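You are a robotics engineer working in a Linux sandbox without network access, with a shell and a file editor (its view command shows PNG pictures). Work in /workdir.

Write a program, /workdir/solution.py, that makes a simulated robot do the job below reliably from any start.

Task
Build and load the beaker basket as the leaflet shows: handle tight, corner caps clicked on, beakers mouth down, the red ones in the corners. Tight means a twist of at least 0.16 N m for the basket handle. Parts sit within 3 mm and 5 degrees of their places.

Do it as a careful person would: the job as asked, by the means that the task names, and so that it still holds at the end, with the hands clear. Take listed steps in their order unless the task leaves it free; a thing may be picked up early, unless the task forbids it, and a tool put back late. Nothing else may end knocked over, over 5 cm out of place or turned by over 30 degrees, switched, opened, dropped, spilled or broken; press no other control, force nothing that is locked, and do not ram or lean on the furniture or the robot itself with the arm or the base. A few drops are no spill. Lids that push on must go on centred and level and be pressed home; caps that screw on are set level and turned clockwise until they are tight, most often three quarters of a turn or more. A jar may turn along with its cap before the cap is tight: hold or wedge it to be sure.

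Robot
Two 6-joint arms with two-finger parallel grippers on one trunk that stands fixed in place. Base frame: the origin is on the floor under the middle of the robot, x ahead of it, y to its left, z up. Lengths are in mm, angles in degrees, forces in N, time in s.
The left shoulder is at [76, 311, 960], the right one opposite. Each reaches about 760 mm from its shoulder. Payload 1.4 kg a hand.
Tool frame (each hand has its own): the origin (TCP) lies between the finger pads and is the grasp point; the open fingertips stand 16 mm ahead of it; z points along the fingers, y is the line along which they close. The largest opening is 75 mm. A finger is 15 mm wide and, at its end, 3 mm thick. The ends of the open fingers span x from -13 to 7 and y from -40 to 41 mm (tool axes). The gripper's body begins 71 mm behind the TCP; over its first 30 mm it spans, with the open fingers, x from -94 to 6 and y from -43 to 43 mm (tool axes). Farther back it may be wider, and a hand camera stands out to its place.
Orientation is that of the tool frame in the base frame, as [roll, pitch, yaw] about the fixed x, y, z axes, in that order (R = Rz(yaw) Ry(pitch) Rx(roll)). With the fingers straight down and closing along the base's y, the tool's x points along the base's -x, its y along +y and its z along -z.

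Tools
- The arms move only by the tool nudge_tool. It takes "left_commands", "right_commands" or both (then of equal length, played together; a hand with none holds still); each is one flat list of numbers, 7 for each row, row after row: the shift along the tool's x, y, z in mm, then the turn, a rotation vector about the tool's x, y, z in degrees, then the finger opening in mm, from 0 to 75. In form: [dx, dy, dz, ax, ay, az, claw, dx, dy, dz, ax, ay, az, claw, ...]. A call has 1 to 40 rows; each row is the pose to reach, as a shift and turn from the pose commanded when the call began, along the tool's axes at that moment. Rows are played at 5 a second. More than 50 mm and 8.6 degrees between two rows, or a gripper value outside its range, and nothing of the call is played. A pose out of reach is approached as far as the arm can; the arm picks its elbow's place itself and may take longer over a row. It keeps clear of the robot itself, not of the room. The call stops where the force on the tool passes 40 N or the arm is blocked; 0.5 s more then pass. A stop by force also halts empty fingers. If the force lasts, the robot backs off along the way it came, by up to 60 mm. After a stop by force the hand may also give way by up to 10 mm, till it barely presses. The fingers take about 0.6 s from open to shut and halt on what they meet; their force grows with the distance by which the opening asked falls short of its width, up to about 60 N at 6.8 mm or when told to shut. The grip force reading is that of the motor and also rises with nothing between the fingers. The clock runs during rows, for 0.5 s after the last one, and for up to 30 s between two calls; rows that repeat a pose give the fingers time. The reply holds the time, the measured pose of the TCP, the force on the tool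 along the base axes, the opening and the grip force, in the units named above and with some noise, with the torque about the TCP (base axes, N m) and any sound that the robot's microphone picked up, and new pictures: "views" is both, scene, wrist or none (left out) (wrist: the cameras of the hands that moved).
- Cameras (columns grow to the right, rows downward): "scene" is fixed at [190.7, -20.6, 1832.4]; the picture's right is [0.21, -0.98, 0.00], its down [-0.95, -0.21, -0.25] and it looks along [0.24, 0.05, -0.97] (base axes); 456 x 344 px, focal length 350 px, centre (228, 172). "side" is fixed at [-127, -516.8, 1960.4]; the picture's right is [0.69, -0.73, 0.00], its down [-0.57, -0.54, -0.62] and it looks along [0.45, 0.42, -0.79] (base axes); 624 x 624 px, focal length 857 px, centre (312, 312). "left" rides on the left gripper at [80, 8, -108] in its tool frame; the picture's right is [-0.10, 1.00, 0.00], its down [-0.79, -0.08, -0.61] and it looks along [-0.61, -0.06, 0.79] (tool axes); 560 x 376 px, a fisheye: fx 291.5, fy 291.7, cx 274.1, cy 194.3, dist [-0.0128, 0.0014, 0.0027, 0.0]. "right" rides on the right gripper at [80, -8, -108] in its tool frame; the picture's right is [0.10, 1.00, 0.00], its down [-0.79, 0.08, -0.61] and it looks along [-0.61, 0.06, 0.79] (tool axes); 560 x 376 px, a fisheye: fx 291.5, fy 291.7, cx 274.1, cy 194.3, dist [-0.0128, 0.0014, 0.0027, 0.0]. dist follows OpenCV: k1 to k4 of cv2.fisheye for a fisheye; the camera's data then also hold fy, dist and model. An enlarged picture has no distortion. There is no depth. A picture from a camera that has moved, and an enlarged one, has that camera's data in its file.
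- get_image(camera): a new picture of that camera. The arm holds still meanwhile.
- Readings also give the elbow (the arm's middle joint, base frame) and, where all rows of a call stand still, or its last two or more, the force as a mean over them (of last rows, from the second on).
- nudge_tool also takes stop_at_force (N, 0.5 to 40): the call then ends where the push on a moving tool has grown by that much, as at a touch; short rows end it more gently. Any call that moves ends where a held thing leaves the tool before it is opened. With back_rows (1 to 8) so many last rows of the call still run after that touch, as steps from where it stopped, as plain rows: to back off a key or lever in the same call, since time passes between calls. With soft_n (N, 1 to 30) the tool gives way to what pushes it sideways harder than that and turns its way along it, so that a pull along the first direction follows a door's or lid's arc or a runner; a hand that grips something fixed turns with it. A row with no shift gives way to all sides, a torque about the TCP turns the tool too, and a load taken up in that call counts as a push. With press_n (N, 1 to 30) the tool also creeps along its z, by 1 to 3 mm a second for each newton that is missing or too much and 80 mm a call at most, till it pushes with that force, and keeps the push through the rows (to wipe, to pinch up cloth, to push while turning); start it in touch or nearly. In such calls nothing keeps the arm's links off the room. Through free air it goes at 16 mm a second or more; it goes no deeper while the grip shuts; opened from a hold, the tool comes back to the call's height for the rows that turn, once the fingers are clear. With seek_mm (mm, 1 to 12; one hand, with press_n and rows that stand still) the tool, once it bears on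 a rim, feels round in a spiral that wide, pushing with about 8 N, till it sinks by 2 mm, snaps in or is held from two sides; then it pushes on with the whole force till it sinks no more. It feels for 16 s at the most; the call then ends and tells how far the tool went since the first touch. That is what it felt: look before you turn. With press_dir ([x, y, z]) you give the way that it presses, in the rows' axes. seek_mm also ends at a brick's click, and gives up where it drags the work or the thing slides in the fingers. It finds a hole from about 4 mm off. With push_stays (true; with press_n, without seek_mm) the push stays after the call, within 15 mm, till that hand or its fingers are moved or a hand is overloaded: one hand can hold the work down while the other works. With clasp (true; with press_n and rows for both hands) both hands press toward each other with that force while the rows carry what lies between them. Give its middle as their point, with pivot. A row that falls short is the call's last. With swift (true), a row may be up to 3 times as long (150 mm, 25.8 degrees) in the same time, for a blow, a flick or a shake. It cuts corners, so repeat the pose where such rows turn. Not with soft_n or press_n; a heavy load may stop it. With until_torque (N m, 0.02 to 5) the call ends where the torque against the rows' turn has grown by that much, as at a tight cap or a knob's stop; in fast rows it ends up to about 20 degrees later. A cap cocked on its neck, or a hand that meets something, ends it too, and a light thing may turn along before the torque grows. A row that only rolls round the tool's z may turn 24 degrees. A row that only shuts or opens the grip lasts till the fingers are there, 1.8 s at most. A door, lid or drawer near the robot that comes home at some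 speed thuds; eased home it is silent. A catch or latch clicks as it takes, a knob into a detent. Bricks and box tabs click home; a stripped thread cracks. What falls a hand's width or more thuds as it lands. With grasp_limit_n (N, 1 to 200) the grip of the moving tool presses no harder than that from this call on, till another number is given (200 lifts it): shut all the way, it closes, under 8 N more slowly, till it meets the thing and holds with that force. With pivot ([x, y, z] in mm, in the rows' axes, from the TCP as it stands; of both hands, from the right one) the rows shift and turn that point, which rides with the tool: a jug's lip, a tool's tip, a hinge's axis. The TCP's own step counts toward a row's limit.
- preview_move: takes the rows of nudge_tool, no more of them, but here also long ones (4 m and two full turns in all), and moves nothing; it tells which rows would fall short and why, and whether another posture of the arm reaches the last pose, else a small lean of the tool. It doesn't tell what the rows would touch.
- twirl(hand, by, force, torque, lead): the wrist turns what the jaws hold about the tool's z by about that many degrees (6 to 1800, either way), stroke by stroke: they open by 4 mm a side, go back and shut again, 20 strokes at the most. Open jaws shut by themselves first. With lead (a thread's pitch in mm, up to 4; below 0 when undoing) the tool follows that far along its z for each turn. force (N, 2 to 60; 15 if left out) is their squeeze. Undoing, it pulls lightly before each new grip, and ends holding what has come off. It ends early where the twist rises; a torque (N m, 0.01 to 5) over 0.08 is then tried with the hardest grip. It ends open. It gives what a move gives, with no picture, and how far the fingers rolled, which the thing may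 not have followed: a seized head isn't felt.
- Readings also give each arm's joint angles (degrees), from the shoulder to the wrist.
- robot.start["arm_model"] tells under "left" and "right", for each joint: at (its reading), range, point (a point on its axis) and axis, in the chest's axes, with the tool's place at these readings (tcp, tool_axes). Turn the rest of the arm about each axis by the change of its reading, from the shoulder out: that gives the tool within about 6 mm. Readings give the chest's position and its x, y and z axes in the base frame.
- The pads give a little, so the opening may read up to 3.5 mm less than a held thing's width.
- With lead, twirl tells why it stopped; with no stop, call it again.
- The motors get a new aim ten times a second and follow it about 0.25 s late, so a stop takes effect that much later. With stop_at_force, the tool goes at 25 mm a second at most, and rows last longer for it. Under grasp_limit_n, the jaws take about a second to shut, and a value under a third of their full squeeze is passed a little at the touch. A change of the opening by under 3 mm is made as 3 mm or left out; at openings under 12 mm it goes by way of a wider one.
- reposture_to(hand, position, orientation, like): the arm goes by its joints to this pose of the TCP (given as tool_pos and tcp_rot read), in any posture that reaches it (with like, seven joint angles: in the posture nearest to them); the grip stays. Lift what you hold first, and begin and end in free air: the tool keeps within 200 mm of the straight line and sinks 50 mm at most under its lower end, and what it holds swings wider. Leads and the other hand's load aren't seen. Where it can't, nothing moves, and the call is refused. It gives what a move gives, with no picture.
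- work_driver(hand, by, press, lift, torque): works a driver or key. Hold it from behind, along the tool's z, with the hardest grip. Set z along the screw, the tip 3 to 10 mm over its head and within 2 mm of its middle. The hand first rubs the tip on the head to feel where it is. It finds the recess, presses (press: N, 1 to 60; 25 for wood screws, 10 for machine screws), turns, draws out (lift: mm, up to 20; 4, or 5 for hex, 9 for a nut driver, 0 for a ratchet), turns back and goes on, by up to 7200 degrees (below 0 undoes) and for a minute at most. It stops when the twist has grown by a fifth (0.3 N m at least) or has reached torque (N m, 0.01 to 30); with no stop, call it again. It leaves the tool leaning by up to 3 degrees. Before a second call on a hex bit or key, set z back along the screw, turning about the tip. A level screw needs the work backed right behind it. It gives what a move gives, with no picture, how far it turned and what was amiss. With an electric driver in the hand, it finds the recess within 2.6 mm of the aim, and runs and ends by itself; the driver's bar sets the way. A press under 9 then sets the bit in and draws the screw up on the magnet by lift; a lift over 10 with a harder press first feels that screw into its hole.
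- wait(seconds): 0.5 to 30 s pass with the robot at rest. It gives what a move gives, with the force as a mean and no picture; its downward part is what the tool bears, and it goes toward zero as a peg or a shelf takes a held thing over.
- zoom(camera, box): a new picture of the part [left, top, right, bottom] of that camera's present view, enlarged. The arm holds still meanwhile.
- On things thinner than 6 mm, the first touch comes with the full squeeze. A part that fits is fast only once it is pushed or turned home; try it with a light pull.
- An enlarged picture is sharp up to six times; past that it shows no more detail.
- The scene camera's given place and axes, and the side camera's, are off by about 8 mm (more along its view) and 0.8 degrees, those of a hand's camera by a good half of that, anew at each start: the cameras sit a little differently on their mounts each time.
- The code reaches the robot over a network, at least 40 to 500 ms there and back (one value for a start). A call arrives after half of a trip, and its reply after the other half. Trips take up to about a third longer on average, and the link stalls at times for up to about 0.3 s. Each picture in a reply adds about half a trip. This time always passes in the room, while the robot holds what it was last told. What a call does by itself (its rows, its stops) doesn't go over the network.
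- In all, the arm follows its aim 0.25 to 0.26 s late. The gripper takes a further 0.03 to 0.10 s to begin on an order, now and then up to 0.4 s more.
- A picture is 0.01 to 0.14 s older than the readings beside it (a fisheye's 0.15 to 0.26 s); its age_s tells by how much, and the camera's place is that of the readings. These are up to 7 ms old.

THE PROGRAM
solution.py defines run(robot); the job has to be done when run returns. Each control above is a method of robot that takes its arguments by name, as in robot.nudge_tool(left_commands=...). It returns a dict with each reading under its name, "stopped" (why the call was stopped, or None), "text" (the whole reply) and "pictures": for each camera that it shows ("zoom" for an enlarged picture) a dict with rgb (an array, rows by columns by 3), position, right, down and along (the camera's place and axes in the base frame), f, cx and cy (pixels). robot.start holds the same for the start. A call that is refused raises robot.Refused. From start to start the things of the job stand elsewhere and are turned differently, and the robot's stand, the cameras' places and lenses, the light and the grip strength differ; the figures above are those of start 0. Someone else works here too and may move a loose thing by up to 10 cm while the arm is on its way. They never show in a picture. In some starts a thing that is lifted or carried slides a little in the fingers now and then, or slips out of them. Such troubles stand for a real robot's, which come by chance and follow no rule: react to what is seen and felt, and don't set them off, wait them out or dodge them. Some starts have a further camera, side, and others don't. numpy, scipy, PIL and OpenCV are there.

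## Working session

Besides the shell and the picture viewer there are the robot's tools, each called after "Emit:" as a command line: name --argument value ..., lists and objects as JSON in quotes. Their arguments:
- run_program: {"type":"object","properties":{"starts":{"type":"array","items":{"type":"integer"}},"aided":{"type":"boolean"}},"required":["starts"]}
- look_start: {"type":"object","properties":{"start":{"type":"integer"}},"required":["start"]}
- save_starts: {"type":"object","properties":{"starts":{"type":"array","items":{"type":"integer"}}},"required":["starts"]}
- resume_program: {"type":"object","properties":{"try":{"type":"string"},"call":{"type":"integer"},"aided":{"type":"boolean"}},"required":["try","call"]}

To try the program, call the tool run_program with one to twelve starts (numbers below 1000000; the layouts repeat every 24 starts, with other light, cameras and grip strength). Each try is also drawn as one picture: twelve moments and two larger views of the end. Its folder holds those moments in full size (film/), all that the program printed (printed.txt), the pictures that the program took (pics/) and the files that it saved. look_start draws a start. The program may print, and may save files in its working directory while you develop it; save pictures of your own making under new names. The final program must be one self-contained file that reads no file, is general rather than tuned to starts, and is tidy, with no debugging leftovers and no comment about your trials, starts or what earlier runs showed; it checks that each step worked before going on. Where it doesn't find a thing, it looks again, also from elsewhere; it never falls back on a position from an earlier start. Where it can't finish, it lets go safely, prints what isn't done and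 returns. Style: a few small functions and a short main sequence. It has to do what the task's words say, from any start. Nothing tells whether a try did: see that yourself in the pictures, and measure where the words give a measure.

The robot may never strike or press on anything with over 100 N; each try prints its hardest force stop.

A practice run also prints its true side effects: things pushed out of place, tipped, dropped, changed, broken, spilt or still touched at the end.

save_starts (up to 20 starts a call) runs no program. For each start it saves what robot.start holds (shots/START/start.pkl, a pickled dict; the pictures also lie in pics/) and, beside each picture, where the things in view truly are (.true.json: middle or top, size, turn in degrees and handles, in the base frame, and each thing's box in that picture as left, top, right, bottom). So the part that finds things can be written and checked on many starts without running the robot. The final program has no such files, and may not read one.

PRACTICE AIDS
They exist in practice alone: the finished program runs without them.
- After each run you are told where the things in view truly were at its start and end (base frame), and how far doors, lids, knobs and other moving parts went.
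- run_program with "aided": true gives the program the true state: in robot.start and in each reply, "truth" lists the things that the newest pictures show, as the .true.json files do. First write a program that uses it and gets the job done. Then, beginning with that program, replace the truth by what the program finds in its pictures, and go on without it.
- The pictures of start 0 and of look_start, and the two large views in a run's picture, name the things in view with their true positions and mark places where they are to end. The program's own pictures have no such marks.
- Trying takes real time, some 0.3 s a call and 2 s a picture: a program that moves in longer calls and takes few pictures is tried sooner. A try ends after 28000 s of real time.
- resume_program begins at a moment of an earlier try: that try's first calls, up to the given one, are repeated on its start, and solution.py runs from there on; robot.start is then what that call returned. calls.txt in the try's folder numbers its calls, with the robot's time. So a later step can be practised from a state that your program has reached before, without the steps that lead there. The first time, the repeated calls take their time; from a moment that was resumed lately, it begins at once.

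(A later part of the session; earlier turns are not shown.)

Emit:
run_program --starts '[0,3]' --aided true

```text
start 0: the program ran to its end; ended at 149 s after 60 calls; force stops 0; side effects: none; picture: runs/012_start0/film.png
truly, at the start (base frame, mm): divider middle [560.0, -112.0, 772.0], turned 0.0 degrees; divider middle [565.0, -136.0, 772.0], turned 0.0 degrees; divider middle [560.0, -184.0, 772.0], turned 0.0 degrees; divider middle [560.0, -220.0, 772.0], turned 0.0 degrees; juice beaker middle [352.0, 212.0, 778.0], turned 92.0 degrees; juice beaker middle [381.0, 286.0, 778.0], turned 64.0 degrees; juice beaker middle [442.0, 205.0, 778.0], turned 89.0 degrees; juice beaker middle [475.0, 317.0, 778.0], turned 94.0 degrees; juice beaker middle [554.0, 222.0, 778.0], turned 85.0 degrees; juice beaker middle [551.0, 296.0, 778.0], turned 74.0 degrees; juice beaker middle [630.0, 217.0, 778.0], turned 91.0 degrees; juice beaker middle [660.0, 318.0, 778.0], turned 67.0 degrees; basket handle middle [421.0, -138.0, 757.0], turned -106.0 degrees; corner cap middle [344.0, -27.0, 751.0], turned -106.0 degrees; corner cap middle [325.0, -73.0, 751.0], turned 58.0 degrees; corner cap middle [355.0, 28.0, 751.0], turned 86.0 degrees
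truly, at the end (base frame, mm): divider middle [560.0, -112.0, 772.0], turned 0.0 degrees; divider middle [565.0, -136.0, 772.0], turned 0.0 degrees; divider middle [560.0, -184.0, 772.0], turned 0.0 degrees; divider middle [560.0, -220.0, 772.0], turned 0.0 degrees; juice beaker middle [352.0, 212.0, 778.0], turned 92.0 degrees; juice beaker middle [381.0, 286.0, 778.0], turned 64.0 degrees; juice beaker middle [442.0, 205.0, 778.0], turned 89.0 degrees; juice beaker middle [475.0, 317.0, 778.0], turned 94.0 degrees; juice beaker middle [554.0, 222.0, 778.0], turned 85.0 degrees; juice beaker middle [551.0, 296.0, 778.0], turned 74.0 degrees; juice beaker middle [630.0, 217.0, 778.0], turned 91.0 degrees; juice beaker middle [660.0, 318.0, 778.0], turned 67.0 degrees; basket handle middle [421.0, -138.0, 757.0], turned -106.0 degrees; corner cap middle [344.0, -27.0, 751.0], turned -106.0 degrees; corner cap middle [325.0, -73.0, 751.0], turned 58.0 degrees; corner cap middle [355.0, 28.0, 751.0], turned 86.0 degrees
lution.py", line 1283, in _
    m = old(s, kind, goal); P('PLAN', kind, m.goal[:3, 3], m.arm.side, 'from', m.thing.centre, 'tilt %.0f cost %.1f' % (np.degrees(np.arctan2(m.grip[0, 2], -m.grip[2, 2])), m.cost), 'at', apply(m.grip, PAD), 'rooms', np.array(m.rooms), 'open', m.opening); return m
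  File "solution.py", line 1060, in plan
    moves = [Move(arm, thing, goal, self.things(thing) + [RACK] * thing.round) for thing in things for arm in self.arms]
                                                         ~~~~~~~^~~~~~~~~~~~~
TypeError: can't multiply sequence by non-int of type 'numpy.bool'

start 3: the program ran to its end; ended at 120 s after 50 calls; force stops 0; side effects: none; picture: runs/012_start3/film.png
truly, at the start (base frame, mm): divider middle [509.0, -183.0, 765.0], turned -2.0 degrees; divider middle [510.0, -248.0, 772.0], turned 0.0 degrees; divider middle [510.0, -284.0, 772.0], turned 0.0 degrees; divider middle [509.0, -330.0, 772.0], turned 0.0 degrees; juice beaker middle [334.0, 120.0, 778.0], turned 81.0 degrees; juice beaker middle [321.0, 227.0, 778.0], turned 70.0 degrees; juice beaker middle [422.0, 102.0, 778.0], turned 92.0 degrees; juice beaker middle [426.0, 214.0, 778.0], turned 96.0 degrees; juice beaker middle [498.0, 113.0, 778.0], turned 90.0 degrees; juice beaker middle [504.0, 184.0, 778.0], turned 98.0 degrees; juice beaker middle [570.0, 91.0, 778.0], turned 90.0 degrees; juice beaker middle [578.0, 200.0, 778.0], turned 93.0 degrees; basket handle middle [272.0, -164.0, 756.0], turned 171.0 degrees; corner cap middle [289.0, -71.0, 751.0], turned -40.0 degrees; corner cap middle [357.0, -325.0, 751.0], turned -26.0 degrees; corner cap middle [298.0, 29.0, 751.0], turned 8.0 degrees
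truly, at the end (base frame, mm): divider middle [509.0, -183.0, 765.0], turned -2.0 degrees; divider middle [510.0, -248.0, 772.0], turned 0.0 degrees; divider middle [510.0, -284.0, 772.0], turned 0.0 degrees; divider middle [509.0, -330.0, 772.0], turned 0.0 degrees; juice beaker middle [334.0, 120.0, 778.0], turned 81.0 degrees; juice beaker middle [321.0, 227.0, 778.0], turned 70.0 degrees; juice beaker middle [422.0, 102.0, 778.0], turned 92.0 degrees; juice beaker middle [426.0, 214.0, 778.0], turned 96.0 degrees; juice beaker middle [498.0, 113.0, 778.0], turned 90.0 degrees; juice beaker middle [504.0, 184.0, 778.0], turned 98.0 degrees; juice beaker middle [570.0, 91.0, 778.0], turned 90.0 degrees; juice beaker middle [578.0, 200.0, 778.0], turned 93.0 degrees; basket handle middle [272.0, -164.0, 756.0], turned 171.0 degrees; corner cap middle [289.0, -71.0, 751.0], turned -40.0 degrees; corner cap middle [357.0, -325.0, 751.0], turned -26.0 degrees; corner cap middle [298.0, 29.0, 751.0], turned 8.0 degrees
lution.py", line 1283, in _
    m = old(s, kind, goal); P('PLAN', kind, m.goal[:3, 3], m.arm.side, 'from', m.thing.centre, 'tilt %.0f cost %.1f' % (np.degrees(np.arctan2(m.grip[0, 2], -m.grip[2, 2])), m.cost), 'at', apply(m.grip, PAD), 'rooms', np.array(m.rooms), 'open', m.opening); return m
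  File "solution.py", line 1060, in plan
    moves = [Move(arm, thing, goal, self.things(thing) + [RACK] * thing.round) for thing in things for arm in self.arms]
                                                         ~~~~~~~^~~~~~~~~~~~~
TypeError: can't multiply sequence by non-int of type 'numpy.bool'
```

```bash
cd /workdir && ls src dev tmp runs && wc -l src/*.py dev/*.py
```

```text
dev:
base.py
dbg.py
e1.py
e2.py
e3.py
e4.py
e5.py
explib.py
head.py
kin.py
lib.py
mk.sh
tile.py
vis0.py
x1.py
x2.py

runs:
002_start1
004_start0
005_start0
006_start0
006_start3
007_start0
008_start0
008_start13
008_start3
008_start8
009_start16
009_start7
010_start16
010_start7
011_start12
011_start17
011_start4
011_start7
012_start0
012_start3

src:
a_head.py
b_geometry.py
c_shapes.py
d_views.py
e_parts.py
f_arm.py
g_plan.py
h_cell.py
i_skills.py

tmp:
S.pkl
S2.pkl
a.png
b.png
f1.py
f2.py
f3.py
f4.py
g.pkl
k.py
k1.py
left1.png
m0.png
m1.png
mont.py
o.py
ortho.py
p.py
right0.png
scene0.png
side0.png
t1.py
t2.py
t3.py
t4.py
t5.py
t6.py
v0.png
v1.png
v2.png
v3.png
v4.png
v5.png
   17 src/a_head.py
  109 src/b_geometry.py
   94 src/c_shapes.py
  218 src/d_views.py
  132 src/e_parts.py
  269 src/f_arm.py
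   84 src/g_plan.py
  149 src/h_cell.py
  155 src/i_skills.py
   50 dev/base.py
   72 dev/dbg.py
   20 dev/e1.py
   11 dev/e2.py
   20 dev/e3.py
   30 dev/e4.py
   54 dev/e5.py
   69 dev/explib.py
    3 dev/head.py
  101 dev/kin.py
   57 dev/lib.py
   14 dev/tile.py
  131 dev/vis0.py
    9 dev/x1.py
    8 dev/x2.py
 1876 total
```

```bash
cd /workdir && cat src/a_head.py src/b_geometry.py src/c_shapes.py src/d_views.py
```

```text
"""Builds and loads the beaker basket: dividers, handle, corner caps, beakers.

All places are in the basket's frame (origin on the table under its middle). Each arm measures
its own errors on pictures of the basket; the parts are found as outlines in the pictures.
"""
import cv2
import numpy as np
from scipy.spatial import cKDTree
from scipy.spatial.transform import Rotation

cv2.setNumThreads(1)


class Trouble(Exception):
    """A step did not work out."""


# ---------------------------------------------------------------- geometry

X, Y, Z = np.eye(3)
DOWN = np.diag([-1., 1, -1])


def turn(axis, angle):
    """Rotation matrices about a coordinate axis (0, 1, 2), for any shape of angles in degrees."""
    a = np.radians(np.asarray(angle, float))
    R = np.zeros(a.shape + (3, 3))
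    i, j = (axis + 1) % 3, (axis + 2) % 3
    R[..., axis, axis] = 1
    R[..., i, i] = R[..., j, j] = np.cos(a)
    R[..., j, i] = np.sin(a)
    R[..., i, j] = -np.sin(a)
    return R


def rot(v):
    return cv2.Rodrigues(np.radians(np.asarray(v, float)))[0]


def rotvec(R):
    return np.degrees(Rotation.from_matrix(R).as_rotvec())


def pose(R=np.eye(3), p=(0, 0, 0)):
    R, p = np.asarray(R, float), np.asarray(p, float)
    T = np.zeros(np.broadcast_shapes(R.shape[:-2], p.shape[:-1]) + (4, 4))
    T[..., :3, :3], T[..., :3, 3], T[..., 3, 3] = R, p, 1
    return T


def inv(T):
    return np.linalg.inv(T)


def apply(T, P):
    return np.asarray(P, float) @ np.swapaxes(T[..., :3, :3], -1, -2) + (T[..., None, :3, 3] if T.ndim > 2 else T[:3, 3])


def shifted(T, d):
    return pose(p=d) @ T


def nudged(T, x, centre):
    """T turned by x[3:] about centre and shifted by x[:3]."""
    R = rot(x[3:6])
    return pose(R, centre - R @ centre + x[:3]) @ T


def offset(A, B, centre):
    """The nudge about centre that takes pose B to pose A."""
    D = A @ inv(B)
    return np.r_[apply(D, centre) - centre, rotvec(D[:3, :3])]


def unit(v):
    return v / (np.linalg.norm(v, axis=-1, keepdims=True) + 1e-9)


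def norm(v):
    return np.linalg.norm(v, axis=-1)


def aim(yaw, tilt, lean=0):
    """Fingers down, then turned by yaw, tilted away from the camera's side and leant sideways."""
    return turn(2, yaw) @ DOWN @ turn(1, -np.asarray(tilt, float)) @ turn(0, lean)


# ---------------------------------------------------------------- the arm's links

SHOULDER, UPPER, FORE, WRIST, HAND = 20., 264., np.array([245., 0, 60]), 74., np.array([44., 0, 166.3])
JOINTS = [0, 1, 3, 4, 5, 6]


def links(q, sign):
    """Tool pose, joint points and joint axes from the shoulder's foot; sign is 1 for the right arm."""
    q = np.asarray(q, float)
    R0 = turn(2, sign * q[..., 0])
    R3 = R0 @ turn(1, q[..., 1:4].sum(-1) - 180)
    R4 = R3 @ turn(0, sign * (90 - q[..., 4]))
    R = R4 @ turn(2, -sign * q[..., 5]) @ DOWN
    p1 = R0 @ (SHOULDER * X)
    p2 = p1 + R0 @ turn(1, q[..., 1]) @ (UPPER * Z)
    p3 = p2 + R0 @ turn(1, q[..., 1] + q[..., 2] - 90) @ FORE
    p4 = p3 - R3 @ (WRIST * Z)
    axes = [sign * R0[..., 2]] + [R0[..., 1]] * 3 + [-sign * R3[..., 0], -sign * R4[..., 2]]
    return pose(R, p4 + R @ HAND), np.stack([0 * p1, p1, p2, p3, p4, p4], -2), np.stack(axes, -2)


def solve_links(T, sign):
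    """Joint angles for tool poses, elbow up; an elbow angle of 0 marks a pose out of reach."""
    w = T[..., :3, 3] - T[..., :3, :3] @ HAND
    yaw = np.degrees(np.arctan2(w[..., 1], w[..., 0]))
    M = turn(2, -yaw) @ T[..., :3, :3] @ DOWN
    pitch = np.arctan2(M[..., 0, 2], M[..., 2, 2])
    r = np.hypot(w[..., 0], w[..., 1]) - SHOULDER + WRIST * np.sin(pitch)
    h = w[..., 2] + WRIST * np.cos(pitch)
    fore = norm(FORE)
    c = (r * r + h * h - UPPER ** 2 - fore ** 2) / (2 * UPPER * fore)
    bend = np.arccos(np.clip(c, -1, 1))
    q1 = np.degrees(np.arctan2(r, h) - np.arctan2(fore * np.sin(bend), UPPER + fore * np.cos(bend)))
    q2 = np.degrees(bend + np.arctan2(FORE[2], FORE[0]))
    return np.stack([sign * yaw, q1, np.where(c < 1, q2, 0), np.degrees(pitch) + 180 - q1 - q2,
                     90 + sign * np.degrees(np.arcsin(np.clip(M[..., 1, 2], -1, 1))),
                     -sign * np.degrees(np.arctan2(M[..., 1, 0], M[..., 1, 1]))], -1)


# ---------------------------------------------------------------- shapes

def box(z0, z1, half_x, half_y, x=0, y=0):
    return x, y, z0, z1, half_x, half_y, 0, 0


def cone(z0, z1, r0, r1, x=0, y=0):
    return x, y, z0, z1, 0, 0, r0, r1


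FLOOR, RIM, WALL, PITCH, SLOT, CELL, POST, PEG, BOSS, STUD = 4, 48, 91, 12.714, 31, 62, 100, 58, 8, 22
CORNERS = [(1, -1), (1, 1), (-1, -1), (-1, 1)]
SIDES = [(1, 0), (0, -1), (0, 1), (-1, 0)]
DIVIDER, BEAKER = [box(0, 52, 90, 2)], [cone(0, 72, 24.5, 18)]
SHAPES = {
    'yellow': DIVIDER, 'teal': DIVIDER, 'red': BEAKER, 'blue': BEAKER,
    'green': [cone(0, 16, 10, 10), cone(16, 19, 10, 7.5)],
    'black': [cone(0, 14, 13, 13), cone(14, 20, 13, 8), cone(20, 80, 8, 8), cone(80, 87, 8, 16), cone(87, 105, 16, 16)],
    'basket': [box(0, RIM, 2, WALL + 4, x=s * (WALL + 2)) for s in (-1, 1)]
    + [box(0, RIM, WALL + 4, 2, y=s * (WALL + 2)) for s in (-1, 1)]
    + [cone(0, top, r, r, a * POST, b * POST) for a, b in CORNERS for top, r in ((RIM, 9.3), (PEG, 4.9))]
    + [cone(0, BOSS, 14, 14), cone(0, STUD, 4, 4), box(0, FLOOR, WALL, WALL)],
}


def ring(count):
    angle = np.arange(count) * 2 * np.pi / count
    return np.c_[np.cos(angle), np.sin(angle), np.zeros(count)]


def vertices(piece):
    x, y, z0, z1, half_x, half_y, r0, r1 = piece
    if r0:
        return np.vstack([ring(40) * r0 + (x, y, z0), ring(40) * r1 + (x, y, z1)])
    return np.array([(x + a * half_x, y + b * half_y, z) for a, b in CORNERS for z in (z0, z1)], float)


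class Thing:
    """A union of boxes and cones at a pose."""

    def __init__(self, kind, T=np.eye(4), pieces=None):
        self.kind, self.pose = kind, T
        self.pieces = np.array(SHAPES[kind] if pieces is None else pieces, float)
        self.hulls = [vertices(piece) for piece in self.pieces]
        self.height = self.pieces[:, 3].max()
        self.radius = norm(np.vstack(self.hulls) - Z * self.height / 2).max()
        self.round = self.pieces[0, 6] > 0

    @property
    def centre(self):
        return apply(self.pose, Z * self.height / 2)

    def points(self):
        return apply(self.pose, np.vstack(self.hulls))

    def skin(self):
        """Points spread over the surface, in the thing's own frame."""
        if self.round:
            ends = [(hull[:40:5], hull[40::5]) for hull in self.hulls]
            return np.vstack([a + (b - a) * t for a, b in ends for t in np.linspace(.1, .9, int(np.ptp([a, b], 0)[0, 2] / 18) + 2)])
        return np.array([(x, 0, z) for x in np.linspace(-88, 88, 13) for z in (2, 18, 34, 50)])

    def distance(self, P):
        """Signed distance of points from the surface."""
        Q = apply(inv(self.pose), P)[..., None, :]
        x, y, z0, z1, half_x, half_y, r0, r1 = self.pieces.T
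        a, b = np.abs(Q[..., 0] - x) - half_x, np.abs(Q[..., 1] - y) - half_y
        side = np.hypot(np.maximum(a, 0), np.maximum(b, 0)) + np.minimum(np.maximum(a, b), 0)
        side -= r0 + (r1 - r0) * np.clip((Q[..., 2] - z0) / (z1 - z0), 0, 1)
        end = np.maximum(z0 - Q[..., 2], Q[..., 2] - z1)
        return (np.hypot(np.maximum(side, 0), np.maximum(end, 0)) + np.minimum(np.maximum(side, end), 0)).min(-1)

    def may_hide(self, other, eye):
        ray = other.centre - eye
        along = np.clip((self.centre - eye) @ ray / (ray @ ray), 0, 1)
        return norm(eye + along * ray - self.centre) < self.radius + other.radius

    def hides(self, P, eye):
        """Which points the pieces' boxes hide from the eye."""
        x, y, z0, z1, half_x, half_y, r0, r1 = self.pieces.T
        r = .4 * (r0 + r1) - .3
        low, high = np.c_[x - half_x - r, y - half_y - r, z0], np.c_[x + half_x + r, y + half_y + r, z1 - .3]
        back = inv(self.pose)
        Q = apply(back, P)[:, None]
        ray = apply(back, eye) - Q + 1e-7
        a, b = (low - Q) / ray, (high - Q) / ray
        return (np.minimum(np.maximum(a, b).min(2), 1) > np.maximum(np.minimum(a, b).max(2), 0)).any(1)


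BASKET = Thing('basket')
LEAFLET = Thing('leaflet', pose(turn(1, 25), (174, -10, 0)), [box(0, 260, 10, 200, 10)])
RACK = Thing('rack', pose(p=(65, -206, 0)), [box(0, 24, 70, 66)])


# ---------------------------------------------------------------- pictures and edges

HUES = {'red': (.9, -.02), 'yellow': (.16, -1), 'green': (-.62, -.38), 'teal': (-.52, .04), 'blue': (-.48, .54)}
NEUTRAL = (.05, -.08)


def blur(image, sigma):
    return cv2.GaussianBlur(image, (0, 0), sigma)


def sample(image, uv):
    flat = np.ascontiguousarray(uv, 'f4').reshape(-1, 2)
    rows = np.resize(flat, (len(flat) // 1024 + 1, 1024, 2))
    values = cv2.remap(image, rows, None, cv2.INTER_LINEAR, borderMode=cv2.BORDER_REPLICATE)
    return values.ravel()[:len(flat)].reshape(uv.shape[:-1])


class View:
    """An enlarged picture with its camera's pose; screens are parts of the robot that are in the way."""

    def __init__(self, picture):
        u, _, vt = np.linalg.svd(np.array([picture['right'], picture['down'], picture['along']]).T)
        self.told = self.pose = pose(u @ vt, picture['position'])
        self.f, self.middle = picture['f'], np.array([picture['cx'], picture['cy']]) - .5
        self.rgb, self.size = picture['rgb'], np.array(picture['rgb'].shape[1::-1])
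        self.grey = np.log(blur(self.rgb.astype('f4'), .8) + 12).mean(2)
        self.screens, self.blur, self.masks = [], .8, {}

    @property
    def eye(self):
        return self.pose[:3, 3]

    @property
    def detail(self):
        """About how many pixels a millimetre on the table takes."""
        return self.f / max(1.2 * self.eye[2], 140)

    def scale(self, P):
        return self.f / np.maximum((P - self.eye) @ self.pose[:3, 2], 1)

    def px(self, P):
        return (P - self.eye) @ self.pose[:3, :2] * self.scale(P)[..., None] + self.middle

    def frames(self, P):
        uv = self.px(P)
        return ((uv > 3) & (uv < self.size - 4)).all(-1) & (self.scale(P) < self.f / 30)

    def shows(self, P, things=()):
        seen = self.frames(P)
        for thing in [*self.screens, *things]:
            seen[seen] = ~thing.hides(P[seen], self.eye)
        return seen

    def cover(self, things, margin=0):
        """The pixels that these things take up."""
        image = np.zeros(self.grey.shape, 'u1')
        for thing in things:
            for hull in thing.hulls:
                uv = np.clip(self.px(apply(thing.pose, hull)), -9999, 9999)
                cv2.fillConvexPoly(image, cv2.convexHull(uv.round().astype('i4')), 1)
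        return cv2.dilate(image, np.ones((2 * margin + 1,) * 2)) > 0

    def mask(self, kind):
        """How much each pixel looks like a part of this colour, from 0 to 1."""
        if kind not in self.masks and kind == 'black':
            span = int(80 * self.detail)
            self.masks[kind] = np.clip(.1 + cv2.blur(self.grey, (span, span)) - self.grey, 0, 1)
        elif kind not in self.masks:
            log = np.log(blur(self.rgb.astype('f4'), .8) + 12)
            tint = log[..., ::2] - log[..., 1:2]
            some = tint[::5, ::5]
            u, v = (tint - np.median(np.vstack([some[norm(some - NEUTRAL) < .35], NEUTRAL]), 0)).transpose(2, 0, 1)
            a, b = np.array(HUES[kind]) / np.dot(HUES[kind], HUES[kind])
            along, across = a * u + b * v, np.abs(a * v - b * u)
            self.masks[kind] = np.clip(1.35 * along - 3 * np.maximum(across - .15, 0) - .15, 0, 1).astype('f4')
        return self.masks[kind]


def find_edges(view, image, P, normal, signed, reach, contrast):
    """Looks along picture normals for the nearest rise: (points, ways across, distances in mm, weights)."""
    scale = view.scale(P)
    step, t = np.maximum(reach * scale / 8, 1)[:, None], np.arange(-10., 11)
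    uv = view.px(P)[:, None] + (step * t)[..., None] * normal[:, None]
    beside = normal[:, None, ::-1] * (1, -1)
    profile = sample(image, np.array([uv - beside, uv, uv + beside])).mean(0)
    rise = (profile[:, 2:] - profile[:, :-2]) / 2
    rise = np.where(np.reshape(signed, (-1, 1)), rise, np.abs(rise))
    a, b, c, t = rise[:, :-2], rise[:, 1:-1], rise[:, 2:], t[2:-2]
    near = (step * t / np.maximum(reach * scale, 2)[:, None]) ** 2
    weight = np.clip(b / contrast, 0, 1) * ((b >= a) & (b > c) & (near < 1.1))
    at = np.arange(len(P)), (weight * np.exp(-near)).argmax(1)
    found = t[at[1]] + np.clip(.5 * (a - c)[at] / np.minimum((a - 2 * b + c)[at], -1e-9), -.5, .5)
    way = normal @ view.pose[:3, :2].T
    ray = P - view.eye
    way -= np.outer((way * ray).sum(1) * scale / view.f, view.pose[:3, 2])
    return np.c_[P, way, found * step[:, 0] / scale, weight[at], np.maximum(.25, .6 / scale)]


def fit(T, centre, edges_at, reaches, spread):
    """Moves pose T onto the edges that edges_at(T, reach) finds, held back by the spread of its first guess.

    Gives the pose, its information matrix, and how well each edge point agrees.
    """
    first, prior = T, np.diag(1 / np.square(np.asarray(spread, float))) if np.ndim(spread) == 1 else spread
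    for reach in reaches:
        found = edges_at(T, reach)
        P, way, miss, weight, noise = found[:, :3], found[:, 3:6], *found[:, 6:9].T
        J = np.c_[way, np.radians(np.cross(P - centre, way))]
        moved, x = offset(T, first, centre), np.zeros(6)
        for share in (.6, .35, .2, .15):
            W = weight / (1 + ((miss - J @ x) / np.maximum(share * reach, 1.5 * noise)) ** 2) ** 2 / (4 * noise) ** 2
            known = J.T @ (J * W[:, None])
            x = np.linalg.solve(known + prior, J.T @ (W * miss) - prior @ moved)
        T = nudged(T, x, centre)
    return T, known, np.minimum(2 * weight, 1) * np.exp(-((miss - J @ x) / (2.5 * noise)) ** 2)


# ---------------------------------------------------------------- the basket in a picture

def basket_edges():
    """Rows of point, way along the edge, way to its brighter side, and whether that side is sure."""
    def rows(P, along, bright, sure):
        return np.c_[P, np.broadcast_to(along, P.shape), np.broadcast_to(bright, P.shape), np.full(len(P), sure)]

    def line(x, z, bright, sure):
        return rows(np.linspace((x, -82, z), (x, 82, z), 30), Y, bright, sure)

    def circle(centre, r, count):
        return rows(centre + r * ring(count), np.cross(Z, ring(count)), -ring(count), 0)

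    holes = np.array([(i, j, 0) for i in np.arange(-6.5, 7) for j in np.arange(-6.5, 7) if np.hypot(i, j) > 1.7])
    quarter = np.vstack([rows(holes * PITCH + (3.4, 0, FLOOR), Y, X, 1), line(WALL, RIM, X, 0), line(WALL + 4, RIM, -X, 0),
                         line(WALL, FLOOR, -X, 1), line(WALL + 4, 0, X, 1), circle((POST, POST, RIM), 9.3, 20),
                         circle((POST, POST, PEG), 3.7, 10), circle((0, 0, BOSS), 14, 5)])
    return np.vstack([np.c_[(quarter[:, :9].reshape(-1, 3) @ turn(2, a).T).reshape(-1, 9), quarter[:, 9]]
                      for a in (0, 90, 180, 270)])


BASKET_EDGES = basket_edges()


def match_basket(view, reaches, spread, things=()):
    """Corrects the view's pose by the basket's edges; gives the information gained and the edges' agreement."""
    edges = BASKET_EDGES[view.shows(BASKET_EDGES[:, :3], [BASKET, *things])]
    if len(edges) < 30:
        return np.zeros((6, 6)), np.zeros(1)
    signed = (edges[:, 9] > 0) | (((edges[:, :3] - view.eye) * edges[:, 6:9]).sum(1) > 0)
    uv = view.px(edges[:, :3])
    normal = unit(view.px(edges[:, :3] + edges[:, 3:6]) - uv)[:, ::-1] * (1, -1)
    normal *= np.sign(((view.px(edges[:, :3] + edges[:, 6:9]) - uv) * normal).sum(1))[:, None]

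    def edges_at(T, reach):
        return find_edges(view, view.grey, apply(T, edges[:, :3]), normal, signed, reach, .08)

    T, known, agree = fit(np.eye(4), np.zeros(3), edges_at, reaches, spread)
    view.pose = inv(T) @ view.pose
    return known, agree


def hole_lattice(view, half):
    """The floor's holes: their places on the floor plane as the view has it, and their rows and columns."""
    grid = np.stack([*np.mgrid[-half:half, -half:half], np.full((2 * half, 2 * half), FLOOR)], -1)
    flat = sample(view.grey, view.px(grid))
    dark = blur(flat, 5) - blur(flat, 2.2)
    spots = grid[(dark == cv2.dilate(dark, np.ones((7, 7)))) & (dark > .03)].astype(float)
    spots = spots[view.shows(spots)][:, :2]
    if len(spots) < 30:
        return spots[:0], spots[:0]
    arms = spots[cKDTree(spots).query(spots, 5)[1][:, 1:]] - spots[:, None]
    order = np.argsort((np.degrees(np.arctan2(arms[..., 1], arms[..., 0])) + 45) % 360, 1)
    a, b, c, d = np.take_along_axis(arms, order[..., None], 1).transpose(1, 0, 2)
    even = (norm(a + c) < 2.5) & (norm(b + d) < 2.5) & (np.abs(np.log(norm(np.array([a, b])) / PITCH)) < .35).all(0)
    seeds = np.flatnonzero(even & (np.abs((unit(a) * unit(b)).sum(1)) < .35))
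    crowd = (norm(spots[seeds, None] - spots[seeds]) < 40).sum(1)
    best = spots[:0], spots[:0]
    for i in seeds[np.argsort(-crowd)[:24:3]]:
        H = inv(np.r_[np.c_[(a - c)[i] / 2, (b - d)[i] / 2, spots[i]], [Z]])
        for radius in (1, 2, 3, 4, 6, 9, 13):
            cells = cv2.perspectiveTransform(spots[None], H)[0]
            on = (np.abs(cells - cells.round()).max(1) < .2) & (np.abs(cells.round()).max(1) <= radius)
            H = cv2.findHomography(spots[on], cells[on].round())[0] if on.sum() > 6 else None
            if H is None:
                break
        on[on] = (norm(cells[on, None] - cells[on]) < 1.6).sum(1) > 3
        if H is not None and on.sum() > len(best[0]):
            best = spots[on], cells[on].round()
    return best


def find_basket(view, tilt, half=160):
    """Sets the pose of a view of the empty basket from a rough guess; gives what match_basket gives, or None."""
    spots, cells = hole_lattice(view, half)
    if len(spots) < 25:
        return None
    rays = unit(np.c_[spots, np.full(len(spots), FLOOR)] - view.eye)
    across = np.vstack([unit(np.cross(rays, Y)), unit(np.cross(rays, np.cross(rays, Y)))])
    holes = np.tile(np.c_[cells * PITCH, np.full(len(cells), FLOOR - 1)], (2, 1))

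    def holes_at(T, reach):
        P = apply(T, holes)
        return np.c_[P, across, ((view.eye - P) * across).sum(1), np.ones(len(P)), np.full(len(P), .25)]

    guess = pose(p=np.r_[(spots - cells * PITCH).mean(0), 0])
    spread = [50, 50, 50, tilt, tilt, 20]
    lattice = inv(fit(guess, np.r_[spots.mean(0), 0], holes_at, (60, 20, 8, 5), spread)[0]) @ view.pose
    counts = [{k: (np.abs(column - k) < 7).mean() for k in np.arange(-6.5, 7)} for column in cells.T]
    rows, columns = [[k for k in count if count[k] > max(count.values()) - .15] for count in counts]
    trials = []
    for i in rows:
        for j in columns:
            view.pose = shifted(lattice, (-i * PITCH, -j * PITCH, 0))
            agree = match_basket(view, (3, 2), spread)[1]
            trials.append(((agree - .35).sum(), view.pose))
    view.pose = max(trials, key=lambda trial: trial[0])[1]
    known, agree = match_basket(view, (3, 2, 1.5, 1), spread)
    return (known, agree) if agree.mean() > .5 and len(agree) > 200 else None
```

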